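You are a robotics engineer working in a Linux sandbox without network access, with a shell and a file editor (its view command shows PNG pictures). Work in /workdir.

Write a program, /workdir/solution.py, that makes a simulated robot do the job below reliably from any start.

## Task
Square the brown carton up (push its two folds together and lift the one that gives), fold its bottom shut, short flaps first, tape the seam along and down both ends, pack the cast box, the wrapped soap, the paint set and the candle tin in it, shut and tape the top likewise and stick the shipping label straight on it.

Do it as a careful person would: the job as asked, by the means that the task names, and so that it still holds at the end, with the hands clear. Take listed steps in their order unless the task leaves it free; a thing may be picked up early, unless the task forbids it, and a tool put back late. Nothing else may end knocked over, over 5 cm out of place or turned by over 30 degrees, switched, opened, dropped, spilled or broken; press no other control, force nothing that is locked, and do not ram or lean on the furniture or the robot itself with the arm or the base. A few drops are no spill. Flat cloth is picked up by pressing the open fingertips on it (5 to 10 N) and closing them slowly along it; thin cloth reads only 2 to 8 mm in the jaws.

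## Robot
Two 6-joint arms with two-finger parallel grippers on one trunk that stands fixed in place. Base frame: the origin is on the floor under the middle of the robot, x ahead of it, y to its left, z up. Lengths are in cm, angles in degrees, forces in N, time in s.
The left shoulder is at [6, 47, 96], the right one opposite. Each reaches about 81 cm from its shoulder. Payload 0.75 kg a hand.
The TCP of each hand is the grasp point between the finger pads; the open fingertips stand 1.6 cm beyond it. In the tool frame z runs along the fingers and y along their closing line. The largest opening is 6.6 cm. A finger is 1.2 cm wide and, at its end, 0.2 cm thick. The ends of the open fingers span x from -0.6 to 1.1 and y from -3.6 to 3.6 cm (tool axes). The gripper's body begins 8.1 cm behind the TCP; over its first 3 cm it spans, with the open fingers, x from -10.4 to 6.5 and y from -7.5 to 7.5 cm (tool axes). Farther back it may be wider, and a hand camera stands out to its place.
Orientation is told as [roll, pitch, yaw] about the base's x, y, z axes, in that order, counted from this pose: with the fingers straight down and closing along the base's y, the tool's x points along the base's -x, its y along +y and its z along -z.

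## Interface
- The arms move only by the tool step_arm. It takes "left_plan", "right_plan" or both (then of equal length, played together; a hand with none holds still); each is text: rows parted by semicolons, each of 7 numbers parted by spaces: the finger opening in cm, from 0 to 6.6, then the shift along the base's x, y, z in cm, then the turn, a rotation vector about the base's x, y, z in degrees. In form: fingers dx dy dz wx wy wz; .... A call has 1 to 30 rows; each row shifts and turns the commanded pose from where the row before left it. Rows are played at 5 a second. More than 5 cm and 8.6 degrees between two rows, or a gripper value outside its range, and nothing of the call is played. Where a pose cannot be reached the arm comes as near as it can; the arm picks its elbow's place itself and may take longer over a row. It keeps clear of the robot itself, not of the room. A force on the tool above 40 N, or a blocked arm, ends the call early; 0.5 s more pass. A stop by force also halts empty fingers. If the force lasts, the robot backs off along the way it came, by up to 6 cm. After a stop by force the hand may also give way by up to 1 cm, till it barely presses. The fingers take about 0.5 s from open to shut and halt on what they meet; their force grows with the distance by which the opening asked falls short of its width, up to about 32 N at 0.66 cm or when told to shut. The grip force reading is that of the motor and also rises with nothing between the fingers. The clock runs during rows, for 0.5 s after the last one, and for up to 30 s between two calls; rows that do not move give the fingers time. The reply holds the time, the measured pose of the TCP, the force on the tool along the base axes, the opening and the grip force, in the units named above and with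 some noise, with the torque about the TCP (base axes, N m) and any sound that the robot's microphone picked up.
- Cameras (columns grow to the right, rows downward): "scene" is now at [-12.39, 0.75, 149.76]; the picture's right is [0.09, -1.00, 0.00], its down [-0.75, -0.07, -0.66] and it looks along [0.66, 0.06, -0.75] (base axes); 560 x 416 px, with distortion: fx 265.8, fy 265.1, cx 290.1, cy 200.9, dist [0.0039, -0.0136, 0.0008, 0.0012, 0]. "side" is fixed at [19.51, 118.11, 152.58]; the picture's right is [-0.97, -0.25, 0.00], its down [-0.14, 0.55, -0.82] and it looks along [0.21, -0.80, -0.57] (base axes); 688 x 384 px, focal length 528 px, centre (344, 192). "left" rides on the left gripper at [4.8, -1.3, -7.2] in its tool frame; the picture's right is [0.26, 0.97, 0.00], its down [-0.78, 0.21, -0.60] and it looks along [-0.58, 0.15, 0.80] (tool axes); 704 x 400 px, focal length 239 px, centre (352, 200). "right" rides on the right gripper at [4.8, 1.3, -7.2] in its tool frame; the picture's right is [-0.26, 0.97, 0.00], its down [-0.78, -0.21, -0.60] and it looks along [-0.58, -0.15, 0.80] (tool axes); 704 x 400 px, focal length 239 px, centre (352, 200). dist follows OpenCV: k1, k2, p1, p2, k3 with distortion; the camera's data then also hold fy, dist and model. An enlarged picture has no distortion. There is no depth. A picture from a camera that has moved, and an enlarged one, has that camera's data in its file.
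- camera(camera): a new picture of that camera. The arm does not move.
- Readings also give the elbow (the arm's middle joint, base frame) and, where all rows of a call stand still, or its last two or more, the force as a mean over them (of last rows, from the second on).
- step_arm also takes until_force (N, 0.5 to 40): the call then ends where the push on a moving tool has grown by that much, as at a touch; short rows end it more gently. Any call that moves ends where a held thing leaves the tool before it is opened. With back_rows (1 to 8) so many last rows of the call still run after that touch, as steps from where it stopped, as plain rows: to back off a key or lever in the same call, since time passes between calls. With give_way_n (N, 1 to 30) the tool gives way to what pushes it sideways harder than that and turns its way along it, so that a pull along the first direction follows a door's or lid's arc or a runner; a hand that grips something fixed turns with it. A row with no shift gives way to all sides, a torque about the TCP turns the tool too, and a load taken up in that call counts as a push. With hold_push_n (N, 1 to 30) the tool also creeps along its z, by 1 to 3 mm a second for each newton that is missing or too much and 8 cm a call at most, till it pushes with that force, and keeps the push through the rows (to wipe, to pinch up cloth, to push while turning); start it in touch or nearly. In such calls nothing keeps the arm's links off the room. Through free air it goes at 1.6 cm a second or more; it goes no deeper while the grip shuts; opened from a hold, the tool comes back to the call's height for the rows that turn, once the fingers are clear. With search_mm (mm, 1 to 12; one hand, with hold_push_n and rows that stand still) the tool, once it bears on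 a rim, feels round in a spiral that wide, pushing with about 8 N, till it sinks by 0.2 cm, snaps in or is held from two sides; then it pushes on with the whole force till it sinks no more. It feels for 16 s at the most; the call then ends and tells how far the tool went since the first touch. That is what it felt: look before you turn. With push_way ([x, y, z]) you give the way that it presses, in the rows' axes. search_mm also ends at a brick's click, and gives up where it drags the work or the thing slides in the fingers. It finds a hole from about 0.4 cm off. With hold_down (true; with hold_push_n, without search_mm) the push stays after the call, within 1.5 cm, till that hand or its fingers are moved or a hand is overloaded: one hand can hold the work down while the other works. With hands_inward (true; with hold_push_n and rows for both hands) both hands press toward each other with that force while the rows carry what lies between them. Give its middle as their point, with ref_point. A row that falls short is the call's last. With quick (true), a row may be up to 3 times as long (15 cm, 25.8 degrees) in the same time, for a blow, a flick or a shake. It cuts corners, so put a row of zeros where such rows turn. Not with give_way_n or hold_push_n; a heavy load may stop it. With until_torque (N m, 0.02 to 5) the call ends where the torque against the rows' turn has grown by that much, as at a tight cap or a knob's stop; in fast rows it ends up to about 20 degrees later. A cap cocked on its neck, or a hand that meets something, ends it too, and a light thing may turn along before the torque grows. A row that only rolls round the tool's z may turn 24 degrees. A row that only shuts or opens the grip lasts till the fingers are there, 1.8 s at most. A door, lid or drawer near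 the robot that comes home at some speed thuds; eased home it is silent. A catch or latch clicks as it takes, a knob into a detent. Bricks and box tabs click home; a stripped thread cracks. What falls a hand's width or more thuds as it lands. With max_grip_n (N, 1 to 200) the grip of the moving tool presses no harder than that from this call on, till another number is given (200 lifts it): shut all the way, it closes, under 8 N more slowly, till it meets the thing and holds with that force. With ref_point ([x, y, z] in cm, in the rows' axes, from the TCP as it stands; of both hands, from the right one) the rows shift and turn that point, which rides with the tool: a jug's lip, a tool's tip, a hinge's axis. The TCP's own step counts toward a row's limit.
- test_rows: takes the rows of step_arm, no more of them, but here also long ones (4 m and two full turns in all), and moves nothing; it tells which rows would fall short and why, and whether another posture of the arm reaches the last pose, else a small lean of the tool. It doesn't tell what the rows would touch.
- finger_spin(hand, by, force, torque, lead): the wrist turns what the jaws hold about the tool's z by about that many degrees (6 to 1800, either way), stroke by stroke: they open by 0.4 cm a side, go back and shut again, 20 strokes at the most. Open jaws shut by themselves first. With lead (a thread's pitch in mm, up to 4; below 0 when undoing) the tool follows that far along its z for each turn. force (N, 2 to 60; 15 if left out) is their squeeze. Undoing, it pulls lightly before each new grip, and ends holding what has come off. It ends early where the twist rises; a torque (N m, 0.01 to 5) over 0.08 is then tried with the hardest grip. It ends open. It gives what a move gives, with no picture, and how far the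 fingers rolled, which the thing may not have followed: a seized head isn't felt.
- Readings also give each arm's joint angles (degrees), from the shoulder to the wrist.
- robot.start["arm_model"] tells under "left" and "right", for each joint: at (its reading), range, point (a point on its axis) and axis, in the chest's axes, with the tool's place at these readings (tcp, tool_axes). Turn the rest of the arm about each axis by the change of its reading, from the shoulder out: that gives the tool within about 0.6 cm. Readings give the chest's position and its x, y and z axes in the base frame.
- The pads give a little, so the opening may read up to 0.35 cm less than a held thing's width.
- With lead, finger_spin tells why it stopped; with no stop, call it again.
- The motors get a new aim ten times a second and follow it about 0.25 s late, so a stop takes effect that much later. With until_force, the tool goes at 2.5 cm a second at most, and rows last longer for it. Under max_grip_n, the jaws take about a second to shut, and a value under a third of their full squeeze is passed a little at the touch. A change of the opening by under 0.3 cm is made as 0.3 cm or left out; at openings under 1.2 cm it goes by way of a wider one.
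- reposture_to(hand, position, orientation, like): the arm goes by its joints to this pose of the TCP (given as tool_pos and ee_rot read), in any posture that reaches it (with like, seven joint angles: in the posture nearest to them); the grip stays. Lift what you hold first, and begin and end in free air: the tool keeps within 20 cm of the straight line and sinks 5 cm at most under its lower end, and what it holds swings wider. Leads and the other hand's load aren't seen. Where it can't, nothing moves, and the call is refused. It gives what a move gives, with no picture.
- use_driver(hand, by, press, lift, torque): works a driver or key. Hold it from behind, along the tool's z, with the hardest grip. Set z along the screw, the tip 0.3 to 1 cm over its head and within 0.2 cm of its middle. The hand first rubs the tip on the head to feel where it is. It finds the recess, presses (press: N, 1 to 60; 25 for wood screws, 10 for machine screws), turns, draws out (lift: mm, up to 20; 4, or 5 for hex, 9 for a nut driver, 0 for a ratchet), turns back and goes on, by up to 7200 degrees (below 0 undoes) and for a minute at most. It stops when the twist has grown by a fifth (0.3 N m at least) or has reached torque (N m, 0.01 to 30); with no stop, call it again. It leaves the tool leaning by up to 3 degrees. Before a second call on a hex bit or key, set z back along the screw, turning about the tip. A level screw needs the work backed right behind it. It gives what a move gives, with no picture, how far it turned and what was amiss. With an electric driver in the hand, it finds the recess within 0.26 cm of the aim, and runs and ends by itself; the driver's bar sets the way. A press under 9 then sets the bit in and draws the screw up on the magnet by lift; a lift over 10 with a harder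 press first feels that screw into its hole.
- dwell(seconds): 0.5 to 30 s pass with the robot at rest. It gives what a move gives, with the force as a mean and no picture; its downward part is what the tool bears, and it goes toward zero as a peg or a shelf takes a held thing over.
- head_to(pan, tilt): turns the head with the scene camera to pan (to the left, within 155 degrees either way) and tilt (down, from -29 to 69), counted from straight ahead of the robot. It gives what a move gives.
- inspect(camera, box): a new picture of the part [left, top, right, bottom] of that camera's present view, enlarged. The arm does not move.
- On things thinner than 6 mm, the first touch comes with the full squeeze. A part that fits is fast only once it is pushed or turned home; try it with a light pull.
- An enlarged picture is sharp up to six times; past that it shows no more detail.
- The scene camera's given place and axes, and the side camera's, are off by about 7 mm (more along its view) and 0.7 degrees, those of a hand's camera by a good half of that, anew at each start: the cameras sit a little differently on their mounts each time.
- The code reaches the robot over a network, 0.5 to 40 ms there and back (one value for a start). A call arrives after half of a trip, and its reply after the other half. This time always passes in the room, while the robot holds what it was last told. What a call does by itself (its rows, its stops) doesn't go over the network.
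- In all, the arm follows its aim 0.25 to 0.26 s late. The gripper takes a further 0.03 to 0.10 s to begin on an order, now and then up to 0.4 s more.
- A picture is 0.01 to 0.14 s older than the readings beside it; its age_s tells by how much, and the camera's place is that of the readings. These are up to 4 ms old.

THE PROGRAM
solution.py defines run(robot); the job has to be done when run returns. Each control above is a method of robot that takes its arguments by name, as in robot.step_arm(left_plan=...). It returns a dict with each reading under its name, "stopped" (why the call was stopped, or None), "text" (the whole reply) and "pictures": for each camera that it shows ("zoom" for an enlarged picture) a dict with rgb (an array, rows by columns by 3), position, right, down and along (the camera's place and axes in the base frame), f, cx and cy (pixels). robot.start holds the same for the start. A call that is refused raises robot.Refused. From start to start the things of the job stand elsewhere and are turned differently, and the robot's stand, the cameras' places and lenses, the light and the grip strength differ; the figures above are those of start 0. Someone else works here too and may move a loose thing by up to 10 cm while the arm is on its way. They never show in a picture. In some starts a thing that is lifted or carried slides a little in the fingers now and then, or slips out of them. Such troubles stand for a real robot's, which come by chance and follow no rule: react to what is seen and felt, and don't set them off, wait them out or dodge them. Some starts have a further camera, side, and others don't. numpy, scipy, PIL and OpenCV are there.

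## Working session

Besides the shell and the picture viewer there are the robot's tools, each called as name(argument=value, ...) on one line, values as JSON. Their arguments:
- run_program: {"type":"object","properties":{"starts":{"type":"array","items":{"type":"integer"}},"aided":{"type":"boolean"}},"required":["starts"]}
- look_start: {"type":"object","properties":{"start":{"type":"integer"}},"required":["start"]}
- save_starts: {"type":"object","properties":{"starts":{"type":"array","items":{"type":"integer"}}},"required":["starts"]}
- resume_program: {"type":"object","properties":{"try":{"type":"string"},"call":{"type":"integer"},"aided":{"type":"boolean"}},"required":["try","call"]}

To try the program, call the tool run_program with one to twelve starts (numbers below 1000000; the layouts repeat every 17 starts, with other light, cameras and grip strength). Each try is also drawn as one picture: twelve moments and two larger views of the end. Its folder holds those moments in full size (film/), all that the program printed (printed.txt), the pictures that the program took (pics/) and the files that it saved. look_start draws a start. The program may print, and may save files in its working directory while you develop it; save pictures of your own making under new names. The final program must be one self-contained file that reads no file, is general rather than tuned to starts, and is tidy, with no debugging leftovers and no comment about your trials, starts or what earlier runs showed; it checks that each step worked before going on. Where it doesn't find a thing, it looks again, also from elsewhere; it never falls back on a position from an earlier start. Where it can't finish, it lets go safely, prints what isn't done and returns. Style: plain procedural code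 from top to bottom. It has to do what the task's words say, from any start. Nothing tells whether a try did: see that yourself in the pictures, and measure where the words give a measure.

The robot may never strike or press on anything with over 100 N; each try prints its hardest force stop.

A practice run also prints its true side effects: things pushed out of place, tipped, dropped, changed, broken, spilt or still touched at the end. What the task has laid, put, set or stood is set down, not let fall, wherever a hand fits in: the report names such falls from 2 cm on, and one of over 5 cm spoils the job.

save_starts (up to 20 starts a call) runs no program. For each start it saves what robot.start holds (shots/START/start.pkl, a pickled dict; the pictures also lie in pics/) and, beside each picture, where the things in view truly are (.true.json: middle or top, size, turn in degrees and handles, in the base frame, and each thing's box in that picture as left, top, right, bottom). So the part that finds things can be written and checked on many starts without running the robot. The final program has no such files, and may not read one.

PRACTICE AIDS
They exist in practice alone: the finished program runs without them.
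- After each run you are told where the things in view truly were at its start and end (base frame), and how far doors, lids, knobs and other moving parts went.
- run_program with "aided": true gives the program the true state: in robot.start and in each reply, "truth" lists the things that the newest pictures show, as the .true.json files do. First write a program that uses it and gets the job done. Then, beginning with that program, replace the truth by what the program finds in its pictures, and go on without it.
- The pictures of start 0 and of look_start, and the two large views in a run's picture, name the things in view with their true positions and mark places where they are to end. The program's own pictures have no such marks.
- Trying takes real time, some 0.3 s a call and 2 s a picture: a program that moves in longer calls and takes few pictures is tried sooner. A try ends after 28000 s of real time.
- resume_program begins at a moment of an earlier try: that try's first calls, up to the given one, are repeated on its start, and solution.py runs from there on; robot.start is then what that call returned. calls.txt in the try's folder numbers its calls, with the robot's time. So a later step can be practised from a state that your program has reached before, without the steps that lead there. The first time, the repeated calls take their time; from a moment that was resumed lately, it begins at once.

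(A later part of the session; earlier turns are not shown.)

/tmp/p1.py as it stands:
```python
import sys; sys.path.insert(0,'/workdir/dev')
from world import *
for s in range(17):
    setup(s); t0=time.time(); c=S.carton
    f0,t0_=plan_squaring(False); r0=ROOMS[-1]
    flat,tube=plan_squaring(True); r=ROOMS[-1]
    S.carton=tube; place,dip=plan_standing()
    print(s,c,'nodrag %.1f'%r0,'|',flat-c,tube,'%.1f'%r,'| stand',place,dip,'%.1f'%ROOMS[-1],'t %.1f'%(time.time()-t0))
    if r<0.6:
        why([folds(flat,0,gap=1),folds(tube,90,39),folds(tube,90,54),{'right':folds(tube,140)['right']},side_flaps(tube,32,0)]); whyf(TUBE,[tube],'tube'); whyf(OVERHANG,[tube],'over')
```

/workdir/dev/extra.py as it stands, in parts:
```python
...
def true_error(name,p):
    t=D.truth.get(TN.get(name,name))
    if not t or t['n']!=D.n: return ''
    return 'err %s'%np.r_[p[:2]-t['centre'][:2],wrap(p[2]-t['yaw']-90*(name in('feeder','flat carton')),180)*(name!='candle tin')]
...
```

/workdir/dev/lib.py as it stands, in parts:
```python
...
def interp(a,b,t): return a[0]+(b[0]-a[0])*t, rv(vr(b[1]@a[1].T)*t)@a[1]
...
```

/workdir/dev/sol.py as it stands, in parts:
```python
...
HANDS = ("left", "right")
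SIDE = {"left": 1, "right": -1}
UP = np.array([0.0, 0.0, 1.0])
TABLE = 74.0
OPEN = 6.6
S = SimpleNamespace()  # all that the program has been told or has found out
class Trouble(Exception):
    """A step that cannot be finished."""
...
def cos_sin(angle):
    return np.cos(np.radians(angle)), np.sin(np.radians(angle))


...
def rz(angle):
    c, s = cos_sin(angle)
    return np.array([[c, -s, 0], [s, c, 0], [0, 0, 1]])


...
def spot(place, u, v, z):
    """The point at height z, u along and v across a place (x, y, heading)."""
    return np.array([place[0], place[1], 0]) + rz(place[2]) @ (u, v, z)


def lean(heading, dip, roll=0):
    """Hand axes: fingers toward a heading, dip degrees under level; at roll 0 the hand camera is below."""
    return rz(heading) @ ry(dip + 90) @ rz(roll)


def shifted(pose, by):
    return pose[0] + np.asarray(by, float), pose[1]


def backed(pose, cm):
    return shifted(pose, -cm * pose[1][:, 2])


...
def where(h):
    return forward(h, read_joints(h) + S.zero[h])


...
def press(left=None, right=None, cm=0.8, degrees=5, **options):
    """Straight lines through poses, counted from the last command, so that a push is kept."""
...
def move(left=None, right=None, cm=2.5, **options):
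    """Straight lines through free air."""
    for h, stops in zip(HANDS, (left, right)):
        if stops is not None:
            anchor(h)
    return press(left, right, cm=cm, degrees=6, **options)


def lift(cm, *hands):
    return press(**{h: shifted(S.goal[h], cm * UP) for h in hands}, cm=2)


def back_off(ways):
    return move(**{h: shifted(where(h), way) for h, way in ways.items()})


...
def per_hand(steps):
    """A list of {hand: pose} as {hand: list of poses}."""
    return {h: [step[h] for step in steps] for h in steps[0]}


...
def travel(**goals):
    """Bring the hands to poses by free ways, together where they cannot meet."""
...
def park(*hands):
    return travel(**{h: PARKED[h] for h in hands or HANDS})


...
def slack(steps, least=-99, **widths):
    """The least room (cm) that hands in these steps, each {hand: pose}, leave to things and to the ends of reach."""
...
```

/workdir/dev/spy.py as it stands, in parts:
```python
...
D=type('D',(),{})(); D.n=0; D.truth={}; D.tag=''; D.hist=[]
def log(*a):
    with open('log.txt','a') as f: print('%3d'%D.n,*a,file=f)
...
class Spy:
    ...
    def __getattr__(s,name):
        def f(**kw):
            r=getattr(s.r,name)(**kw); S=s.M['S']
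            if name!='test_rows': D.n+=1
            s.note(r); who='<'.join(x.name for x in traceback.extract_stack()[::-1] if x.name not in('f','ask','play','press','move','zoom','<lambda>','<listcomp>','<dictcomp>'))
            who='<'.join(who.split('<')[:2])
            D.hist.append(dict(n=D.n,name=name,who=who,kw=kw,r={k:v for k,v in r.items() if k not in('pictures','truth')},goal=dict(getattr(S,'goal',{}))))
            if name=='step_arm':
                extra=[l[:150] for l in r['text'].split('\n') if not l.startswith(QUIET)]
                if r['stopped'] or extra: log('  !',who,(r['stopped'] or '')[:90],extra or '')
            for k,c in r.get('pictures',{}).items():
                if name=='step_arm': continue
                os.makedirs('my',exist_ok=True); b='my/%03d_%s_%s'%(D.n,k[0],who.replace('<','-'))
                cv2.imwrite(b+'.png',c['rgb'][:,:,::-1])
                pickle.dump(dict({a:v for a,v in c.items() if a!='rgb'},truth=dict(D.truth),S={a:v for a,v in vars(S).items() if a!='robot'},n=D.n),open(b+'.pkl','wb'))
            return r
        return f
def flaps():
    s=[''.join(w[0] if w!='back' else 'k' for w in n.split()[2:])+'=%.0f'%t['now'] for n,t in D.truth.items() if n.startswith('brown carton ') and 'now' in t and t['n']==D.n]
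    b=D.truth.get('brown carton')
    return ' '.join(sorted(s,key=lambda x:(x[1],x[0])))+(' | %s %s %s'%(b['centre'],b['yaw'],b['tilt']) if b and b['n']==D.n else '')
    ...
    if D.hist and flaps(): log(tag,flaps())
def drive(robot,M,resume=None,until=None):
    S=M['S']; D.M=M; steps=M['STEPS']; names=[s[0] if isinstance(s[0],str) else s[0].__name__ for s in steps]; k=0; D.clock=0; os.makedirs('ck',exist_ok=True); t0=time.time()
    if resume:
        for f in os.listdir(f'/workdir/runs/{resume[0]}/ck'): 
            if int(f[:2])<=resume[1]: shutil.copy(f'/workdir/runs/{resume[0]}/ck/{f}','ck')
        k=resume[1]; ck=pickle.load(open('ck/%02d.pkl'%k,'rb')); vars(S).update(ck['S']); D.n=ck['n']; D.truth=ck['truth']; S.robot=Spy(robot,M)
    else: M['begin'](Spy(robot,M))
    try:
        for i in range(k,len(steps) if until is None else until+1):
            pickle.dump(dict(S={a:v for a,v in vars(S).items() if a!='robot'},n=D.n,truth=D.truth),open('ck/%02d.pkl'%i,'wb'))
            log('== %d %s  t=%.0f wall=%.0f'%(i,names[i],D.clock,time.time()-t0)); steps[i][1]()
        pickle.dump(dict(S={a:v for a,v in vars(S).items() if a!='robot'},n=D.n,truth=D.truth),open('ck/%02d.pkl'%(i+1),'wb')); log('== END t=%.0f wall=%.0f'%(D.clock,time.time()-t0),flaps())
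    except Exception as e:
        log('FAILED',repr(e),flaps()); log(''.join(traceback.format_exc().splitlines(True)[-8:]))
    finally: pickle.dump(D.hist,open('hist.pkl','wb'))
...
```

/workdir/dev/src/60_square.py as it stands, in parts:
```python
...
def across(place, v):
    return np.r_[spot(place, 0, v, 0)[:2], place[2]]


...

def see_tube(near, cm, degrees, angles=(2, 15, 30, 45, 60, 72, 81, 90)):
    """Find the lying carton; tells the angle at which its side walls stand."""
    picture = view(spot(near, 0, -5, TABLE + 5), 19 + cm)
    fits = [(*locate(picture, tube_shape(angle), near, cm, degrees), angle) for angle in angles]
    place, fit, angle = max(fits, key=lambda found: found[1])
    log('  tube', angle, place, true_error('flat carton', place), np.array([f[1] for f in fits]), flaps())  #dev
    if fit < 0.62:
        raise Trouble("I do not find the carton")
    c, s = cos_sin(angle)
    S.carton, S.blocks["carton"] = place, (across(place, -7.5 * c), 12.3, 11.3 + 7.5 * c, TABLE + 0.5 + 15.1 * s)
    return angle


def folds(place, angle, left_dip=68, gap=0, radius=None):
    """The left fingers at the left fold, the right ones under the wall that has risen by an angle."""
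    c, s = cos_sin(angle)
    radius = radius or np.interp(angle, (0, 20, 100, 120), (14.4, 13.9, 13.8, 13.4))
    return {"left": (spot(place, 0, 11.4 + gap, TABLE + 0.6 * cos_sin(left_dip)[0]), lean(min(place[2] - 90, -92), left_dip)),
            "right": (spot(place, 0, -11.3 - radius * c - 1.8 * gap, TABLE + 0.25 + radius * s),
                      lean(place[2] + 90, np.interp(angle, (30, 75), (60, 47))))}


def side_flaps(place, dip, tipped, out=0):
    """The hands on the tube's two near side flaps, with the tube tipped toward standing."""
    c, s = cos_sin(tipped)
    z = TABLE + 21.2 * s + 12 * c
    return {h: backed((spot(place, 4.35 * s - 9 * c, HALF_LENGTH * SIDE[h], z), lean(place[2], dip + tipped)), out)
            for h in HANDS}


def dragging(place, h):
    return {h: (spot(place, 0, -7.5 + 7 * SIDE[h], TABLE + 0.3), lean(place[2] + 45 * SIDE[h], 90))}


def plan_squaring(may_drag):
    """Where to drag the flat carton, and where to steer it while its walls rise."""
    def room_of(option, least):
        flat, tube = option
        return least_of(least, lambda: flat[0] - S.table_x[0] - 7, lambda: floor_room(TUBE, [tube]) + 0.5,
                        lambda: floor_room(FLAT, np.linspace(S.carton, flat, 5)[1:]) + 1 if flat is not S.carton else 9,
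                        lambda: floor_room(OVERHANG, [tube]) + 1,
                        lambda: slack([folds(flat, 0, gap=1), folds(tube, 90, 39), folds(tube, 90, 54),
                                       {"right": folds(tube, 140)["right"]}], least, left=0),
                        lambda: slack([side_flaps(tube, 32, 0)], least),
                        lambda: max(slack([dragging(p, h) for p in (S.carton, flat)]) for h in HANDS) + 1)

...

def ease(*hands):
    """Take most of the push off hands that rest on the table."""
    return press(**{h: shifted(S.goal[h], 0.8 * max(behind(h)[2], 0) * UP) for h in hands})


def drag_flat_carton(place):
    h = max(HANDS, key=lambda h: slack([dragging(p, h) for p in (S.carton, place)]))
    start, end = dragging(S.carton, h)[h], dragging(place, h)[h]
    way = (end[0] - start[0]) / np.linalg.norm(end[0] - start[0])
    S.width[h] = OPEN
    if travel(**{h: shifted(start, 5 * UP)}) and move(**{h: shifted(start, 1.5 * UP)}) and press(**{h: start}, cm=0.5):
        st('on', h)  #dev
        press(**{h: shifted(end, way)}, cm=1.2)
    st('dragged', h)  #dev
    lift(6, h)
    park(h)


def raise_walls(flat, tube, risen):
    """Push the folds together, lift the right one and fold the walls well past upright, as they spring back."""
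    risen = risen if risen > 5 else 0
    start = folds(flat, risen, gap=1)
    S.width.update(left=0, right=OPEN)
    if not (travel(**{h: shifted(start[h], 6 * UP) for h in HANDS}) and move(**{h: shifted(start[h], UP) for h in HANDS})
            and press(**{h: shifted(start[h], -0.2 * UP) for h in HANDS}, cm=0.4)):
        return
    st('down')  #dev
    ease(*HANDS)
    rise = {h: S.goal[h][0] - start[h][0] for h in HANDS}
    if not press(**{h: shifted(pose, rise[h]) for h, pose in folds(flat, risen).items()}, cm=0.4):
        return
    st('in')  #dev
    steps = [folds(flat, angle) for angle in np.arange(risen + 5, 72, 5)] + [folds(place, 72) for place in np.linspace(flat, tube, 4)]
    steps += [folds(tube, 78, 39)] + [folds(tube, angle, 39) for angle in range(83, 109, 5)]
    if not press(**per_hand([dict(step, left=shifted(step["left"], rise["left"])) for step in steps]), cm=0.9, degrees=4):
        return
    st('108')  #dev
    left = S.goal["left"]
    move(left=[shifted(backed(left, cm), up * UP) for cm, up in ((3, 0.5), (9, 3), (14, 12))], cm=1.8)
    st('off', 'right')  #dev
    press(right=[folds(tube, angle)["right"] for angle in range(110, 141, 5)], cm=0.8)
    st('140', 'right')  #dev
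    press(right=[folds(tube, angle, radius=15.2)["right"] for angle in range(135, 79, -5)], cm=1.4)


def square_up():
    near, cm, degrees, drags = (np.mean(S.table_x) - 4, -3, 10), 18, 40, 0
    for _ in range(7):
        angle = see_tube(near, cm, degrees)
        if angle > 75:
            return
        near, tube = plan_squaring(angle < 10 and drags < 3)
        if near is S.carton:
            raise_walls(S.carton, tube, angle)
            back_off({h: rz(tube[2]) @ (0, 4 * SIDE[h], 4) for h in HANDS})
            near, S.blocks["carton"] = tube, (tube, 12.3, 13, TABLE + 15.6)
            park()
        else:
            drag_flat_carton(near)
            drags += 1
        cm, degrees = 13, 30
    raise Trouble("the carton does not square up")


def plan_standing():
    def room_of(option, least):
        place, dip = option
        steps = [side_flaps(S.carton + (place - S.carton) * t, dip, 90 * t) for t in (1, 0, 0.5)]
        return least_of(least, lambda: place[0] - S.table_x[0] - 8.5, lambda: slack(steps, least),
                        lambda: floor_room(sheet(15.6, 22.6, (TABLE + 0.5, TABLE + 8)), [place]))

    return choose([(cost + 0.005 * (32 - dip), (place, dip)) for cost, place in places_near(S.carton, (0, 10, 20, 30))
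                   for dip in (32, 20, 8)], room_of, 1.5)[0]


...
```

```bash
cd /workdir
python3 - <<'E'
p='dev/spy.py'; s=open(p).read()
i=s.index('def flaps'); j=s.index('def drive')
s=s[:i]+'''def f1(v,d=1): return '('+','.join('%.*f'%(d,x) for x in v)+')'
def flaps():
    s=[''.join(w[0] if w!='back' else 'k' for w in n.split()[2:])+'=%.0f'%t['now'] for n,t in D.truth.items() if n.startswith('brown carton ') and 'now' in t and t['n']==D.n and abs(t['now'])>3 and 'back wall' not in n]
    b=D.truth.get('brown carton')
    return ' '.join(sorted(s,key=lambda x:(x[1],x[0])))+(' | %s %.0f %.0f'%(f1(b['centre']),b['yaw'],b['tilt']) if b and b['n']==D.n else '')
def st(tag,*hs,pos=False):
    M=D.M; S=M['S']
    log(tag,*['%s%s e%s F%s%s'%(h[0],f1(M['where'](h)[0]) if pos else '',f1(M['behind'](h)),f1(S.reply[h+'_force'],0),' w%.1f'%S.reply[h+'_width'] if S.reply[h+'_width']<6.3 else '') for h in hs or M['HANDS']],flaps())
'''+s[j:]
s=s.replace("""log('FAILED',repr(e),flaps()); log(''.join(traceback.format_exc().splitlines(True)[-8:]))""","""log('FAILED',repr(e),flaps(),'' if type(e).__name__=='Trouble' else ''.join(traceback.format_exc().splitlines(True)[-8:]))""")
s=s.replace("""log('  !',who,(r['stopped'] or '')[:90],extra or '')""","""log('  !',who,(r['stopped'] or '').replace('stopped in ','').replace('the force on the tool','F')[:60],extra or '')""")
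open(p,'w').write(s)
p='dev/src/60_square.py'; s=open(p).read()
i=s.index('def folds'); j=s.index('def side_flaps')
s=s[:i]+'''def folds(place, angle, left_dip=68, gap=0):
    """The left fingers at the left fold, the right ones astride the right fold, which has risen by an angle."""
    (c, s), (cd, sd) = cos_sin(angle), cos_sin(60)
    radius = 14.6 + 1.8 * gap
    v = -11.3 - radius * c + 3.2 * (cd / np.tan(np.radians(max(angle, 60))) + sd / 2)
    return {"left": (spot(place, 0, 11.4 + gap, TABLE + 0.6 * cos_sin(left_dip)[0]), lean(min(place[2] - 90, -92), left_dip)),
            "right": (spot(place, 0, v, TABLE + max(radius * s - 0.4, 0.85)), lean(place[2] + 90, 60, 90))}


'''+s[j:]
s=s.replace('''folds(tube, 90, 39), folds(tube, 90, 54),
                                       {"right": folds(tube, 140)["right"]}], least, left=0),''','''folds(tube, 90, 41), folds(tube, 90, 54),
                                       {"right": folds(tube, 136)["right"]}], least, left=0, right=3.2),''')
s=s.replace("S.width.update(left=0, right=OPEN)","S.width.update(left=0, right=3.2)")
i=s.index("    steps = [folds(flat, angle) for angle in np.arange"); j=s.index('def square_up')
s=s[:i]+'''    press(**per_hand([folds(flat, angle) for angle in np.linspace(risen, 30, 7)]), cm=0.9)  #dev
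    st('30')  #dev
    risen = 30  #dev
    steps = [folds(flat, angle) for angle in np.linspace(risen, 66, 12)] + [folds(place, 66) for place in np.linspace(flat, tube, 4)]
    steps += [folds(tube, 72, 41)] + [folds(tube, angle, 41) for angle in range(77, 93, 5)]
    if not press(**per_hand(steps), cm=1.2, degrees=4):
        return
    st('92')  #dev
    left = S.goal["left"]
    press(left=[shifted(backed(left, cm), up * UP) for cm, up in ((3, 0.5), (9, 3), (14, 12))], cm=1.8)
    st('off', 'right')  #dev
    press(right=[folds(tube, angle)["right"] for angle in range(96, 137, 5)], cm=1)
    st('136', 'right')  #dev
    press(right=[folds(tube, angle, gap=0.6)["right"] for angle in range(135, 84, -5)], cm=1.4)
    st('back', 'right')  #dev


'''+s[j:]
s=s.replace("    for _ in range(7):\n        angle","    for _ in range(3):\n        angle")
s=s.replace("log('  tube', angle, place, true_error('flat carton', place), np.array([f[1] for f in fits]), flaps())","log('  tube', angle, true_error('flat carton', place), '%.2f' % fit, flaps())")
open(p,'w').write(s)
E
sed -i 's/folds(tube,90,39)/folds(tube,90,41)/' /tmp/p1.py; ./build 066_start141 2; python3 /tmp/p1.py | grep -v '^  '
```

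```text
try 066_start141 call 30
0 [42.9 10.  12. ] nodrag 1.2 | [0. 0. 0.] [44.8  1.2 12. ] 1.2 | stand [41.  0.  0.] 8 0.5 t 1.0
1 [ 32.7 -12.4  29. ] nodrag -1.3 | [0.3 4.9 0. ] [ 34.5 -10.1   5. ] 1.1 | stand [31.5 -7.5 10. ] 32 1.5 t 1.3
2 [ 36.4   4.  -12. ] nodrag -0.1 | [-1.9 -4.   0. ] [ 33.9  -2.9 -12. ] 1.2 | stand [33.  -1.5  0. ] 32 1.5 t 0.2
3 [ 39.5 -15.3  26. ] nodrag -2.5 | [-6.5  4.8  0. ] [ 38.3 -21.3   5. ] 0.3 | stand [30. -9. 10.] 32 0.5 t 5.2
4 [40.8  8.   0. ] nodrag -1.3 | [-6.3 -0.5  0. ] [34.5 -1.5  0. ] 1.2 | stand [33.  -1.5  0. ] 32 1.5 t 0.9
5 [35.5 -2.5  0. ] nodrag 0.8 | [0. 0. 0.] [35.5 -2.5  5. ] 0.8 | stand [33.  -1.5  0. ] 32 1.5 t 0.1
6 [35.5 -2.5  0. ] nodrag 0.7 | [0. 0. 0.] [ 35.5 -11.5   0. ] 0.7 | stand [ 31.5 -12.   20. ] 32 1.5 t 0.2
7 [31.8 -5.5 -4. ] nodrag -1.1 | [4.2 1.  0. ] [35.8 -7.5 -4. ] 1.2 | stand [33. -6. 10.] 32 1.5 t 0.2
8 [36.1 -4.5 -7. ] nodrag 1.2 | [0. 0. 0.] [35.7 -7.5 -7. ] 1.2 | stand [33. -6. 10.] 32 1.5 t 0.1
9 [32.2 -0.5 12. ] nodrag 1.2 | [0. 0. 0.] [32.8 -3.4  5. ] 1.2 | stand [31.5 -3.   0. ] 32 1.5 t 0.1
10 [ 29.  -16.5  22. ] nodrag -1.0 | [2.5 1.5 0. ] [ 33.7 -20.6   5. ] 0.3 | stand [ 28.5 -10.5  10. ] 32 -0.1 t 5.0
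11 [36.7  6.3  4. ] nodrag 1.2 | [0. 0. 0.] [36.7  6.3  4. ] 1.2 | stand [33.   1.5  0. ] 32 1.5 t 0.2
12 [35.4 -4.7 20. ] nodrag 1.2 | [0. 0. 0.] [ 38.5 -13.2  20. ] 1.2 | stand [ 31.5 -12.   20. ] 32 1.3 t 0.6
13 [35.5 -2.5  0. ] nodrag 0.8 | [0. 0. 0.] [35.5 -5.5  0. ] 0.8 | stand [33. -6. 10.] 32 1.5 t 0.1
14 [31.1  1.4  1. ] nodrag 0.5 | [ 1.9 -1.4  0. ] [33.2 -9.   1. ] 1.2 | stand [31.5 -7.5 10. ] 32 1.5 t 0.3
15 [ 35.5 -12.5   0. ] nodrag 0.8 | [0. 0. 0.] [ 35.5 -21.5   0. ] 0.8 | stand [30. -9. 10.] 32 1.3 t 1.1
16 [35.8  2.5 26. ] nodrag 0.6 | [0. 0. 0.] [38.4 -2.9 26. ] 0.6 | stand [33. -6. 10.] 32 1.5 t 0.3
```

resume_program(try="066_start141", call=30, aided=true)

```text
start 141: the program ran to its end; ended at 102 s after 27 calls; force stops 2, the hardest at 41 N; side effects: none; picture: runs/067_start141/film.png
truly, at the start (base frame, cm): brown carton middle [35.5, -2.5, 74.2], turned -90.0 degrees; cast box middle [25.5, 17.5, 75.5], turned -88.0 degrees; brown carton inside top [31.3, -2.5, 81.8], turned -90.0 degrees; wrapped soap middle [36.0, 25.9, 75.3], turned 129.0 degrees; paint set middle [24.5, -37.0, 75.6], turned -88.0 degrees; candle tin middle [30.4, 36.7, 75.8], turned 179.0 degrees; shipping label middle [47.5, 23.0, 81.5], turned -90.0 degrees; brown carton left wall middle [35.5, 1.0, 74.8], turned to 2.0 degrees (shut 90.0, open 0.0); brown carton back wall middle [35.5, -17.5, 75.1], turned to 178.0 degrees (shut 90.0, open 0.0); brown carton front bottom flap middle [26.9, -2.5, 74.2], turned to 0.0 degrees (shut 90.0, open 0.0); brown carton left bottom flap middle [27.3, 1.0, 74.8], turned to 0.0 degrees (shut 90.0, open 0.0); brown carton back bottom flap middle [26.9, -17.5, 75.1], turned to 0.0 degrees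 (shut 90.0, open 0.0); brown carton front top flap middle [44.1, -2.5, 74.2], turned to 0.0 degrees (shut 90.0, open 0.0); brown carton left top flap middle [43.7, 1.0, 74.8], turned to 0.0 degrees (shut 90.0, open 0.0); brown carton back top flap middle [44.1, -17.5, 75.1], turned to 0.0 degrees (shut 90.0, open 0.0); label feeder middle [50.1, 23.0, 77.7], turned -90.0 degrees
truly, at the end (base frame, cm): brown carton middle [33.9, -5.2, 74.2], turned -79.0 degrees; cast box middle [25.5, 17.5, 75.5], turned -88.0 degrees; brown carton inside top [29.7, -6.0, 81.9], turned -79.0 degrees; wrapped soap middle [36.0, 25.9, 75.3], turned 129.0 degrees; paint set middle [24.5, -37.0, 75.6], turned -88.0 degrees; candle tin middle [30.4, 36.7, 75.8], turned 179.0 degrees; shipping label middle [47.5, 23.0, 81.5], turned -90.0 degrees; red tape gun middle [42.9, -44.4, 76.9], turned 32.0 degrees; brown carton right bottom flap middle [29.1, -24.9, 74.4], turned to -0.2 degrees (shut 90.0, open 0.0)
truly, parts that move: brown carton left wall turns from 90 (shut) to 0 (open) degrees: 2 at the start, 2 to 2 on the way, 2 at the end; brown carton back wall turns from 90 (shut) to 0 (open) degrees: 178 at the start, 178 to 178 on the way, 178 at the end; brown carton front bottom flap turns from 90 (shut) to 0 (open) degrees: 0 at the start, 0 to 0.1 on the way, 0.1 at the end; brown carton left bottom flap turns from 90 (shut) to 0 (open) degrees: 0 at the start, 0 to 0.2 on the way, 0.2 at the end; brown carton back bottom flap turns from 90 (shut) to 0 (open) degrees: 0 at the start, 0 to 0.5 on the way, 0.3 at the end; brown carton front top flap turns from 90 (shut) to 0 (open) degrees: 0 at the start, 0 to 2.7 on the way, 1.2 at the end; brown carton left top flap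 turns from 90 (shut) to 0 (open) degrees: 0 at the start, -2.2 to 0 on the way, -1.3 at the end; brown carton back top flap turns from 90 (shut) to 0 (open) degrees: 0 at the start, 0 to 0.3 on the way, 0.3 at the end
```

```bash
cd /workdir; ./lg | head -50
```

```text
#### runs/067_start141
 30 == 2 square  t=36 wall=0
 31   tube 2 err [ 0.82  0.08 -0.1 ] 0.97  | (35.5,-2.5,74.2) -90 0
 31   chose (array([36.32, -2.42, -0.1 ]), array([36.32, -2.42,  4.9 ])) room 0.8
 34 down l e(0.2,0.0,0.2) F(-6,6,8) w0.0 r e(0.2,0.0,0.3) F(-11,-6,15) w3.2  | (35.5,-2.5,74.2) -90 0
 36 in l e(0.5,0.3,0.0) F(-7,12,8) w0.0 r e(0.3,-0.5,0.1) F(-9,-12,12) w3.3  | (35.6,-2.2,74.2) -90 0
 37 30 l e(0.6,0.3,-0.0) F(-4,12,4) w0.0 r e(0.8,-0.9,-0.3) F(-1,-12,-2) w3.4  | (35.8,-2.2,76.2) -90 11
 38   ! raise_walls<square_up row 27 (right hand): F passed its limit at 40 N (the reading 
 39   ! back_off<square_up row 3 (right hand): the held thing left the tool; the comman 
 41   tube 2 err [0.76 0.18 0.15] 0.97  | (37.5,-6.4,74.2) -84 0
 41   chose (array([33.  , -1.5 ,  6.15]), array([33.  , -1.5 ,  5.15])) room 1.2
 44 on r e(0.1,0.3,0.9) F(-2,-4,22)  | (37.7,-6.2,74.5) -84 2
 45 dragged r e(0.6,0.0,0.9) F(8,2,8)  | (32.3,-0.9,74.6) -84 2
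 48   tube 2 err [ 0.88  0.2  -0.75] 0.84  | (32.1,-1.0,74.2) -84 0
 48   chose (array([32.98, -0.8 ,  5.25]), array([32.98, -0.8 ,  5.25])) room 1.2
 51 down l e(0.0,0.0,0.2) F(-6,8,10) w0.0 r e(0.1,0.1,0.3) F(-6,-4,10) w3.1  | (32.1,-1.0,74.2) -84 0
 53 in l e(0.2,0.2,0.0) F(-6,13,9) w0.0 r e(0.4,-0.6,0.1) F(-6,-14,13) w3.2  | (32.1,-0.8,74.2) -84 0
 54 30 l e(0.2,0.2,-0.0) F(-3,10,5) w0.0 r e(0.8,-0.9,-0.3) F(-0,-11,0) w3.3  | (32.2,-0.7,76.3) -84 11
 55   ! raise_walls<square_up row 27 (right hand): F passed its limit at 41 N (the reading 
 56   ! back_off<square_up row 3 (right hand): the held thing left the tool; the comman 
 57 FAILED Trouble('the carton does not square up')  | (33.9,-5.2,74.2) -79 0 
```

```bash
cd /workdir && python3 - <<'E'
p='dev/src/60_square.py'; s=open(p).read()
i=s.index('def folds'); j=s.index('def side_flaps')
s=s[:i]+'''def folds(place, angle, left_dip=68, gap=0):
    """The left fingers at the left fold, the right ones astride the right fold, which has risen by an angle."""
    c, s = cos_sin(angle)
    radius, under = np.interp(angle, (0, 50), (14, 14.6)) + 1.8 * gap, np.interp(angle, (0, 50), (0.4, 2.25))
    v = -8.2 - radius * c + under / np.tan(np.radians(max(angle, 70)))
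    return {"left": (spot(place, 0, 11.4 + gap, TABLE + 0.6 * cos_sin(left_dip)[0]), lean(min(place[2] - 90, -92), left_dip)),
            "right": (spot(place, 0, v, TABLE + 1.55 + radius * s - under), lean(place[2] + 90, 70, 90))}


'''+s[j:]
s=s.replace("left=0, right=3.2),","left=0),").replace("S.width.update(left=0, right=3.2)","S.width.update(left=0, right=OPEN)")
s=s.replace('''    press(**per_hand([folds(flat, angle) for angle in np.linspace(risen, 30, 7)]), cm=0.9)  #dev
    st('30')  #dev
    risen = 30  #dev
''','''    for a in (10, 20, 30, 40, 50):  #dev
        press(**per_hand([folds(flat, angle) for angle in np.linspace(risen, a, 3)]), cm=0.9); st(a); risen = a  #dev
''')
s=s.replace("for _ in range(3):\n        angle","for _ in range(2):\n        angle")
open(p,'w').write(s)
E
./build 066_start141 2
```

```text
try 066_start141 call 30
```

resume_program(try="066_start141", call=30, aided=true)

```text
start 141: the program ran to its end; ended at 97 s after 28 calls; force stops 2, the hardest at 40 N; side effects: none; picture: runs/068_start141/film.png
truly, at the start (base frame, cm): brown carton middle [35.5, -2.5, 74.2], turned -90.0 degrees; cast box middle [25.5, 17.5, 75.5], turned -88.0 degrees; brown carton inside top [31.3, -2.5, 81.8], turned -90.0 degrees; wrapped soap middle [36.0, 25.9, 75.3], turned 129.0 degrees; paint set middle [24.5, -37.0, 75.6], turned -88.0 degrees; candle tin middle [30.4, 36.7, 75.8], turned 179.0 degrees; shipping label middle [47.5, 23.0, 81.5], turned -90.0 degrees; brown carton left wall middle [35.5, 1.0, 74.8], turned to 2.0 degrees (shut 90.0, open 0.0); brown carton back wall middle [35.5, -17.5, 75.1], turned to 178.0 degrees (shut 90.0, open 0.0); brown carton front bottom flap middle [26.9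, -2.5, 74.2], turned to 0.0 degrees (shut 90.0, open 0.0); brown carton left bottom flap middle [27.3, 1.0, 74.8], turned to 0.0 degrees (shut 90.0, open 0.0); brown carton back bottom flap middle [26.9, -17.5, 75.1], turned to 0.0 degrees (shut 90.0, open 0.0); brown carton front top flap middle [44.1, -2.5, 74.2], turned to 0.0 degrees (shut 90.0, open 0.0); brown carton left top flap middle [43.7, 1.0, 74.8], turned to 0.0 degrees (shut 90.0, open 0.0); brown carton back top flap middle [44.1, -17.5, 75.1], turned to 0.0 degrees (shut 90.0, open 0.0); label feeder middle [50.1, 23.0, 77.7], turned -90.0 degrees
truly, at the end (base frame, cm): brown carton middle [38.1, -2.5, 74.2], turned -87.0 degrees; cast box middle [25.5, 17.5, 75.5], turned -88.0 degrees; brown carton inside top [33.9, -2.7, 81.8], turned -87.0 degrees; wrapped soap middle [36.0, 25.9, 75.3], turned 129.0 degrees; paint set middle [24.5, -37.0, 75.6], turned -88.0 degrees; candle tin middle [30.4, 36.7, 75.8], turned 179.0 degrees; shipping label middle [47.5, 23.0, 81.5], turned -90.0 degrees; red tape gun middle [42.9, -44.4, 76.9], turned 32.0 degrees
truly, parts that move: brown carton left wall turns from 90 (shut) to 0 (open) degrees: 2 at the start, 2 to 2 on the way, 2 at the end; brown carton back wall turns from 90 (shut) to 0 (open) degrees: 178 at the start, 178 to 178 on the way, 178 at the end; brown carton front bottom flap turns from 90 (shut) to 0 (open) degrees: 0 at the start, 0 to 0 on the way, 0 at the end; brown carton left bottom flap turns from 90 (shut) to 0 (open) degrees: 0 at the start, 0 to 0.1 on the way, -0 at the end; brown carton back bottom flap turns from 90 (shut) to 0 (open) degrees: 0 at the start, 0 to 0.5 on the way, 0.5 at the end; brown carton front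 top flap turns from 90 (shut) to 0 (open) degrees: 0 at the start, 0 to 0.3 on the way, 0.3 at the end; brown carton left top flap turns from 90 (shut) to 0 (open) degrees: 0 at the start, 0 to 0.1 on the way, -0 at the end; brown carton back top flap turns from 90 (shut) to 0 (open) degrees: 0 at the start, 0 to 0.5 on the way, 0.5 at the end
```

```bash
cd /workdir; ./lg | head -40
```

```text
#### runs/068_start141
 30 == 2 square  t=36 wall=0
 31   tube 2 err [ 0.82  0.14 -0.1 ] 0.97  | (35.5,-2.5,74.2) -90 0
 31   chose (array([36.32, -2.36, -0.1 ]), array([36.31, -5.36, -0.1 ])) room 1.2
 34 down l e(0.1,-0.1,0.2) F(-6,8,11) w0.0 r e(-0.1,-0.1,0.3) F(-5,-6,15)  | (35.5,-2.5,74.2) -90 0
 36 in l e(0.5,0.2,0.0) F(-6,11,7) w0.0 r e(0.2,-0.5,0.0) F(-7,-11,8)  | (35.5,-2.3,74.2) -90 0
 37 10 l e(0.5,0.2,-0.0) F(-2,10,3) w0.0 r e(0.3,-0.7,-0.5) F(-1,-10,-4)  | (35.6,-2.3,74.7) -90 2
 38 20 l e(0.5,0.2,-0.0) F(-2,10,7) w0.0 r e(0.4,-1.2,-0.5) F(-2,-14,-4)  | (35.7,-2.3,75.3) -90 5
 39 30 l e(0.7,0.4,0.0) F(-3,15,12) w0.0 r e(0.7,-1.9,-0.7) F(-1,-21,-2)  | (35.9,-2.0,75.8) -90 8
 40 40 l e(1.0,0.7,-0.0) F(-4,21,15) w0.0 r e(1.1,-2.7,-0.8) F(-2,-32,1)  | (36.2,-1.6,76.3) -89 11
 41 50 l e(1.1,0.9,-0.0) F(-3,22,16) w0.0 r e(2.1,-3.6,-0.6) F(-0,-36,4)  | (36.6,-1.3,77.0) -88 15
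 42   ! raise_walls<square_up row 27 (right hand): F passed its limit at 40 N (the reading 
 45   tube 2 err [ 0.75  0.14 -0.34] 0.99  | (37.0,-0.8,74.2) -89 0
 45   chose (array([37.75, -0.66,  0.66]), array([37.82, -6.66,  0.66])) room 0.7
 48 down l e(-0.3,0.1,0.2) F(-10,12,18) w0.0 r e(-0.0,-0.2,0.3) F(-6,-4,12)  | (37.0,-0.8,74.2) -89 0
 50 in l e(0.1,0.5,0.0) F(-7,13,13) w0.0 r e(0.2,-0.3,0.1) F(-7,-6,5)  | (37.0,-0.3,74.2) -89 0
 51 10 l e(0.1,0.4,0.0) F(-6,10,8) w0.0 r e(0.2,-0.5,-0.4) F(-2,-6,-4)  | (37.1,-0.4,74.7) -89 2
 52 20 l e(0.2,0.4,0.0) F(-6,12,9) w0.0 r e(0.5,-1.0,-0.5) F(-2,-11,-3)  | (37.2,-0.4,75.3) -89 5
 53 30 l e(0.2,0.4,0.0) F(-5,15,13) w0.0 r e(0.9,-1.8,-0.7) F(-1,-19,-2)  | (37.3,-0.3,75.8) -88 8
 54 40 l e(0.3,0.7,-0.0) F(-6,18,19) w0.0 r e(1.4,-2.7,-0.7) F(-0,-28,0)  | (37.5,0.0,76.3) -88 11
 55 50 l e(0.3,0.5,0.0) F(-4,11,9) w0.0 r e(0.9,-0.9,-0.0) F(-1,-11,1)  | (37.4,0.3,78.2) -88 22
 56   ! raise_walls<square_up row 30 (right hand): F passed its limit at 40 N (the reading 
 58 FAILED Trouble('the carton does not square up')  | (38.1,-2.5,74.2) -87 0 
```

```bash
cd /workdir && python3 - <<'E'
p='dev/src/60_square.py'; s=open(p).read()
i=s.index('def folds'); j=s.index('def side_flaps')
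s=s[:i]+'''def at_left_fold(place, dip=68, gap=0):
    return spot(place, 0, 11.4 + gap, TABLE + 0.6 * cos_sin(dip)[0]), lean(min(place[2] - 90, -92), dip)


def under_right_fold(place, angle, gap=0):
    c, s = cos_sin(angle)
    radius = np.interp(angle, (0, 20), (14.4, 13.9)) + gap
    return spot(place, 0, -11.3 - radius * c, TABLE + 0.25 + radius * s), lean(place[2] + 90, np.interp(angle, (30, 75), (60, 47)))


def astride_right_fold(place, angle, gap=0):
    """One finger on the upper wall and one on the side wall, which has risen by an angle."""
    c, s = cos_sin(angle)
    v = -8.45 - 14.6 * c + 3.3 / np.tan(np.radians(max(angle, 60)))
    return spot(place, 0, v - gap, TABLE - 1.25 + 14.6 * s + gap), lean(place[2] + 90, 60, 90)


'''+s[j:]
i=s.index("                        lambda: slack([folds(flat"); j=s.index("                        lambda: slack([side_flaps(tube")
s=s[:i]+'''                        lambda: slack([{"left": at_left_fold(flat, gap=1), "right": under_right_fold(flat, 0, 1.8)},
                                       {"left": at_left_fold(tube, 41), "right": astride_right_fold(tube, 136)},
                                       {"left": at_left_fold(tube, 54), "right": astride_right_fold(flat, 20, 2)}], least, left=0),
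'''+s[j:]
i=s.index('def raise_walls'); j=s.index('def plan_standing')
s=s[:i]+'''def come_down(poses):
    """Bring the hands onto poses from above, the left one lightly onto the table."""
    S.width.update(left=0, right=OPEN)
    return (travel(**{h: shifted(pose, 6 * UP) for h, pose in poses.items()})
            and move(**{h: shifted(pose, UP) for h, pose in poses.items()})
            and press(**{h: shifted(pose, -0.1 * UP) for h, pose in poses.items()}, cm=0.4))


def lift_right_fold(place):
    """Push the folds together and lift the right one, which gives."""
    if (come_down({"left": at_left_fold(place, gap=1), "right": under_right_fold(place, 0, 1.8)})
            and press(at_left_fold(place), under_right_fold(place, 0), cm=0.4)
            and press(right=[under_right_fold(place, angle) for angle in range(5, 69, 7)], cm=1)):
        st('68')  #dev
        press(right=[under_right_fold(place, angle, 1) for angle in range(60, 9, -10)], cm=1.5)


def fold_walls_over(place, tube, risen):
    """Fold the side walls well past upright, as they spring back by half a right angle."""
    steps = [(place, 68, angle) for angle in np.linspace(risen, 66, 8)] + [(p, 68, 66) for p in np.linspace(place, tube, 4)]
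    steps += [(tube, 41, angle) for angle in range(72, 93, 5)]
    if (come_down({"left": at_left_fold(place, gap=1.2), "right": astride_right_fold(place, risen, 2)})
            and press([at_left_fold(p, dip) for p, dip, _ in steps], [astride_right_fold(p, a) for p, _, a in steps], cm=1.1, degrees=4)):
        st('92')  #dev
        press(left=[shifted(backed(S.goal["left"], cm), up * UP) for cm, up in ((3, 0.5), (9, 3), (14, 12))], cm=1.8)
        st('off', 'right')  #dev
        press(right=[astride_right_fold(tube, angle) for angle in range(96, 137, 5)], cm=1)
        st('136', 'right')  #dev
        press(right=[astride_right_fold(tube, angle, 0.8) for angle in range(130, 84, -5)], cm=1.4)


def square_up():
    near, cm, degrees, drags = (np.mean(S.table_x) - 4, -3, 10), 18, 40, 0
    for _ in range(5):
        angle = see_tube(near, cm, degrees)
        if angle > 78:
            return
        near, tube = plan_squaring(angle < 14 and drags < 2)
        if near is not S.carton:
            drag_flat_carton(near)
            drags += 1
        elif angle < 14:
            lift_right_fold(near)
            drags, S.blocks["carton"] = 2, (across(near, -7), 12.3, 18, TABLE + 7)
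        else:
            fold_walls_over(near, tube, angle)
            near, S.blocks["carton"] = tube, (tube, 12.3, 13, TABLE + 15.6)
        back_off({h: rz(near[2]) @ (0, 2 * SIDE[h], 4) for h in HANDS if where(h)[0][2] < 95})
        park()
        cm, degrees = 13, 30
    raise Trouble("the carton does not square up")


'''+s[j:]
s=s.replace("angles=(2, 15, 30, 45, 60, 72, 81, 90)","angles=range(2, 99, 8)")
i=s.index('def ease'); j=s.index('def drag_flat'); s=s[:i]+s[j:]
s=s.replace("""    lift(6, h)
    park(h)
""","""    lift(3, h)
""")
s=s.replace("TABLE + 0.3), lean(place[2] + 45 * SIDE[h], 90))","TABLE + 0.45), lean(place[2] + 45 * SIDE[h], 90))")
open(p,'w').write(s)
E
./build 066_start141 2
```

```text
try 066_start141 call 30
```

resume_program(try="066_start141", call=30, aided=true)

```text
start 141: the program ran to its end; ended at 145 s after 45 calls; force stops 1, the hardest at 40 N; side effects: none; picture: runs/069_start141/film.png
truly, at the start (base frame, cm): brown carton middle [35.5, -2.5, 74.2], turned -90.0 degrees; cast box middle [25.5, 17.5, 75.5], turned -88.0 degrees; brown carton inside top [31.3, -2.5, 81.8], turned -90.0 degrees; wrapped soap middle [36.0, 25.9, 75.3], turned 129.0 degrees; paint set middle [24.5, -37.0, 75.6], turned -88.0 degrees; candle tin middle [30.4, 36.7, 75.8], turned 179.0 degrees; shipping label middle [47.5, 23.0, 81.5], turned -90.0 degrees; brown carton left wall middle [35.5, 1.0, 74.8], turned to 2.0 degrees (shut 90.0, open 0.0); brown carton back wall middle [35.5, -17.5, 75.1], turned to 178.0 degrees (shut 90.0, open 0.0); brown carton front bottom flap middle [26.9, -2.5, 74.2], turned to 0.0 degrees (shut 90.0, open 0.0); brown carton left bottom flap middle [27.3, 1.0, 74.8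], turned to 0.0 degrees (shut 90.0, open 0.0); brown carton back bottom flap middle [26.9, -17.5, 75.1], turned to 0.0 degrees (shut 90.0, open 0.0); brown carton front top flap middle [44.1, -2.5, 74.2], turned to 0.0 degrees (shut 90.0, open 0.0); brown carton left top flap middle [43.7, 1.0, 74.8], turned to 0.0 degrees (shut 90.0, open 0.0); brown carton back top flap middle [44.1, -17.5, 75.1], turned to 0.0 degrees (shut 90.0, open 0.0); label feeder middle [50.1, 23.0, 77.7], turned -90.0 degrees
truly, at the end (base frame, cm): brown carton middle [34.8, -6.3, 74.2], turned -94.0 degrees; cast box middle [25.5, 17.5, 75.5], turned -88.0 degrees; brown carton inside top [30.6, -6.0, 81.8], turned -94.0 degrees; wrapped soap middle [36.0, 25.9, 75.3], turned 129.0 degrees; paint set middle [24.5, -37.0, 75.6], turned -88.0 degrees; candle tin middle [30.4, 36.7, 75.8], turned 179.0 degrees; shipping label middle [47.5, 23.0, 81.5], turned -90.0 degrees; red tape gun middle [42.9, -44.4, 76.9], turned 32.0 degrees; brown carton right wall middle [33.5, -24.5, 76.6], turned to 18.4 degrees (shut 90.0, open 0.0); brown carton right bottom flap middle [25.3, -23.9, 76.5], turned to -0.0 degrees (shut 90.0, open 0.0); brown carton back wall middle [33.8, -20.5, 79.3], turned to 161.6 degrees (shut 90.0, open 0.0); brown carton back bottom flap middle [25.2, -19.9, 79.3], turned to 0.0 degrees (shut 90.0, open 0.0)
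truly, parts that move: brown carton left wall turns from 90 (shut) to 0 (open) degrees: 2 at the start, 2 to 69.2 on the way, 18.4 at the end; brown carton back wall turns from 90 (shut) to 0 (open) degrees: 178 at the start, 110.8 to 178 on the way, 161.6 at the end; brown carton front bottom flap turns from 90 (shut) to 0 (open) degrees: 0 at the start, 0 to 0.8 on the way, 0.8 at the end; brown carton left bottom flap turns from 90 (shut) to 0 (open) degrees: 0 at the start, 0 to 0 on the way, 0 at the end; brown carton back bottom flap turns from 90 (shut) to 0 (open) degrees: 0 at the start, 0 to 0 on the way, 0 at the end; brown carton front top flap turns from 90 (shut) to 0 (open) degrees: 0 at the start, 0 to 0 on the way, 0 at the end; brown carton left top flap turns from 90 (shut) to 0 (open) degrees: 0 at the start, 0 to 0 on the way, 0 at the end; brown carton back top flap turns from 90 (shut) to 0 (open) degrees: 0 at the start, 0 to 0 on the way, 0 at the end
```

```bash
cd /workdir; ./lg | head -40
```

```text
#### runs/069_start141
 30 == 2 square  t=36 wall=0
 31   tube 2 err [ 0.82  0.14 -0.1 ] 0.97  | (35.5,-2.5,74.2) -90 0
 31   chose (array([36.32, -2.36, -0.1 ]), array([36.32, -2.36,  4.9 ])) room 0.8
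 36 68 l e(0.7,0.4,-0.0) F(-4,16,9) w0.0 r e(1.3,-0.3,1.0) F(-4,-12,16) lw=69 rw=69 | (35.3,-2.3,74.3) -93 1
 40   tube 10 err [0.88 0.08 0.25] 0.95  | (35.0,-2.5,74.2) -93 0
 40   chose (array([35.88, -2.42, -2.75]), array([35.74, -5.42, -2.75])) room 1.2
 45 68 l e(0.1,0.1,-0.0) F(-4,4,1) w0.0 r e(0.2,-0.3,-0.2) F(-4,-3,1) lw=62 rw=62 | (35.0,-2.8,75.1) -93 5
 49   tube 26 err [0.18 0.12 0.47] 0.93  | (35.0,-2.6,74.2) -94 0
 49   chose (array([35.18, -2.48, -3.53]), array([35.  , -5.47, -3.53])) room 1.2
 54 92 l e(0.1,-0.1,-0.0) F(0,0,5) w0.0 r e(0.3,-0.0,-0.1) F(-5,-4,0) lw=12 rw=12 | (34.7,-6.1,74.2) -93 0
 55 off r e(0.2,0.2,-0.1) F(-1,-3,0) lw=12 rw=12 | (34.7,-6.1,74.2) -93 0
 56 136 r e(0.1,-0.1,-0.2) F(-3,-5,2) lw=12 rw=12 | (34.7,-6.1,74.2) -93 0
 60   tube 10 err [1.32 0.13 0.  ] 0.92 rw=12 | (34.7,-6.1,74.2) -93 0
 60   chose (array([36.02, -5.97, -3.  ]), array([36.02, -5.97, -3.  ])) room -0.5
 64   ! lift_right_fold<square_up row 5 (right hand): F passed its limit at 40 N (the readings 
 67   tube 10 err [1.32 0.07 0.  ] 0.93 rw=12 | (34.7,-6.1,74.2) -93 0
 67   chose (array([36.02, -6.03, -3.  ]), array([36.02, -6.03, -3.  ])) room -0.5
 72 68 l e(0.2,-0.1,-0.0) F(-4,5,4) w0.0 r e(0.3,-0.3,-0.1) F(-5,-4,2) lw=63 rw=63 | (35.1,-6.5,75.2) -94 5
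 75 FAILED Trouble('the carton does not square up') rw=18 | (34.8,-6.3,74.2) -94 0 
```

```bash
cd /workdir && python3 - <<'E'
p='dev/src/60_square.py'; s=open(p).read()
s=s.replace("return spot(place, 0, v - gap, TABLE - 1.25 + 14.6 * s + gap)","return spot(place, 0, v - gap, TABLE - 1.25 + 14.6 * s + 0.2 * gap)")
s=s.replace("astride_right_fold(flat, 20, 2)","astride_right_fold(flat, 12, 4)").replace("astride_right_fold(place, risen, 2)","astride_right_fold(place, risen, 4)")
s=s.replace("astride_right_fold(tube, angle, 0.8) for angle in range(130, 84, -5)]","shifted(astride_right_fold(tube, angle, 0.8), UP) for angle in range(130, 84, -5)]")
s=s.replace("plan_squaring(angle < 14 and","plan_squaring(angle < 8 and").replace("elif angle < 14:","elif angle < 8:").replace("fold_walls_over(near, tube, angle)","fold_walls_over(near, tube, max(12, angle - 14))")
s=s.replace("for _ in range(5):\n        angle","for _ in range(4):\n        angle")
open(p,'w').write(s)
E
./build 066_start141 2
```

```text
try 066_start141 call 30
```

resume_program(try="066_start141", call=30, aided=true)

```text
start 141: the program ran to its end; ended at 134 s after 38 calls; force stops 2, the hardest at 40 N; side effects: none; picture: runs/070_start141/film.png
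truly, at the start (base frame, cm): brown carton middle [35.5, -2.5, 74.2], turned -90.0 degrees; cast box middle [25.5, 17.5, 75.5], turned -88.0 degrees; brown carton inside top [31.3, -2.5, 81.8], turned -90.0 degrees; wrapped soap middle [36.0, 25.9, 75.3], turned 129.0 degrees; paint set middle [24.5, -37.0, 75.6], turned -88.0 degrees; candle tin middle [30.4, 36.7, 75.8], turned 179.0 degrees; shipping label middle [47.5, 23.0, 81.5], turned -90.0 degrees; brown carton left wall middle [35.5, 1.0, 74.8], turned to 2.0 degrees (shut 90.0, open 0.0); brown carton back wall middle [35.5, -17.5, 75.1], turned to 178.0 degrees (shut 90.0, open 0.0); brown carton front bottom flap middle [26.9, -2.5, 74.2], turned to 0.0 degrees (shut 90.0, open 0.0); brown carton left bottom flap middle [27.3, 1.0, 74.8], turned to 0.0 degrees (shut 90.0, open 0.0); brown carton back bottom flap middle [26.9, -17.5, 75.1], turned to 0.0 degrees (shut 90.0, open 0.0); brown carton front top flap middle [44.1, -2.5, 74.2], turned to 0.0 degrees (shut 90.0, open 0.0); brown carton left top flap middle [43.7, 1.0, 74.8], turned to 0.0 degrees (shut 90.0, open 0.0); brown carton back top flap middle [44.1, -17.5, 75.1], turned to 0.0 degrees (shut 90.0, open 0.0); label feeder middle [50.1, 23.0, 77.7], turned -90.0 degrees
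truly, at the end (base frame, cm): brown carton middle [36.1, -3.4, 74.2], turned -93.0 degrees; cast box middle [26.2, 22.7, 75.5], turned -93.0 degrees; brown carton inside top [31.9, -3.2, 81.8], turned -93.0 degrees; wrapped soap middle [36.0, 25.9, 75.3], turned 130.0 degrees; paint set middle [24.5, -37.0, 75.6], turned -88.0 degrees; candle tin middle [30.4, 36.7, 75.8], turned 179.0 degrees; shipping label middle [47.5, 23.1, 81.5], turned -90.0 degrees; red tape gun middle [42.9, -44.4, 76.9], turned 32.0 degrees
truly, parts that move: brown carton left wall turns from 90 (shut) to 0 (open) degrees: 2 at the start, 2 to 135 on the way, 77.1 at the end; brown carton back wall turns from 90 (shut) to 0 (open) degrees: 178 at the start, 45 to 178 on the way, 102.9 at the end; brown carton front bottom flap turns from 90 (shut) to 0 (open) degrees: 0 at the start, 0 to 0.4 on the way, 0.4 at the end; brown carton left bottom flap turns from 90 (shut) to 0 (open) degrees: 0 at the start, 0 to 1.1 on the way, 0.6 at the end; brown carton back bottom flap turns from 90 (shut) to 0 (open) degrees: 0 at the start, 0 to 0 on the way, 0 at the end; brown carton front top flap turns from 90 (shut) to 0 (open) degrees: 0 at the start, 0 to 0.4 on the way, 0.4 at the end; brown carton left top flap turns from 90 (shut) to 0 (open) degrees: 0 at the start, 0 to 4.9 on the way, 1.3 at the end; brown carton back top flap turns from 90 (shut) to 0 (open) degrees: 0 at the start, 0 to 0 on the way, 0 at the end
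```

```bash
cd /workdir; ./lg | head -40
```

```text
#### runs/070_start141
 30 == 2 square  t=36 wall=0
 31   tube 2 err [ 0.82  0.14 -0.1 ] 0.97  | (35.5,-2.5,74.2) -90 0
 31   chose (array([36.32, -2.36, -0.1 ]), array([36.32, -2.36,  4.9 ])) room 0.8
 36 68 l e(0.7,0.4,-0.0) F(-4,15,9) w0.0 r e(1.2,-0.3,1.0) F(-4,-12,15) lw=69 rw=69 | (35.2,-2.2,74.3) -93 1
 40   tube 10 err [0.98 0.1  1.17] 0.92  | (34.9,-2.4,74.2) -94 0
 40   chose (array([35.88, -2.3 , -2.83]), array([35.73, -5.3 , -2.83])) room 1.2
 45 92 l e(1.2,1.1,-0.0) F(0,15,10) w0.0 r e(1.7,-0.9,1.3) F(-5,-21,17) lw=81 rw=81 | (35.7,-4.6,74.7) -91 3
 46 off r e(0.9,0.0,0.5) F(-2,-4,7) lw=82 rw=82 | (35.1,-3.1,74.2) -92 0
 47   ! fold_walls_over<square_up row 9 (right hand): F passed its limit at 40 N (the readings 
 47 136 r e(0.0,0.0,0.0) F(2,1,-0) lw=73 rw=73 | (36.2,5.9,74.3) -91 1
 51   tube 34 err [0.39 0.2  0.04] 0.97  | (35.5,6.7,74.2) -94 0
 51   chose (array([35.89,  6.9 , -3.96]), array([35.27, -2.07, -3.96])) room -0.1
 55   ! fold_walls_over<square_up row 20 (right hand): F passed its limit at 40 N (the reading 
 58   tube 34 err [0.21 0.03 0.53] 0.98  | (36.0,6.4,74.2) -93 0
 58   chose (array([36.21,  6.43, -2.47]), array([35.82, -2.57, -2.47])) room -0.1
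 63 92 l e(0.7,0.5,0.0) F(1,4,7) w0.0 r e(0.8,0.0,0.7) F(-2,-7,7) lw=92 rw=92 | (36.3,-2.5,74.2) -92 0
 64 off r e(0.8,0.2,0.7) F(-2,-5,5) lw=92 rw=92 | (36.3,-2.5,74.2) -92 0
 65 136 r e(0.3,0.1,0.8) F(-6,-8,11) lw=135 rw=135 | (36.2,-3.0,74.2) -93 0
 68 FAILED Trouble('the carton does not square up')  | (36.1,-3.4,74.2) -93 0 
```

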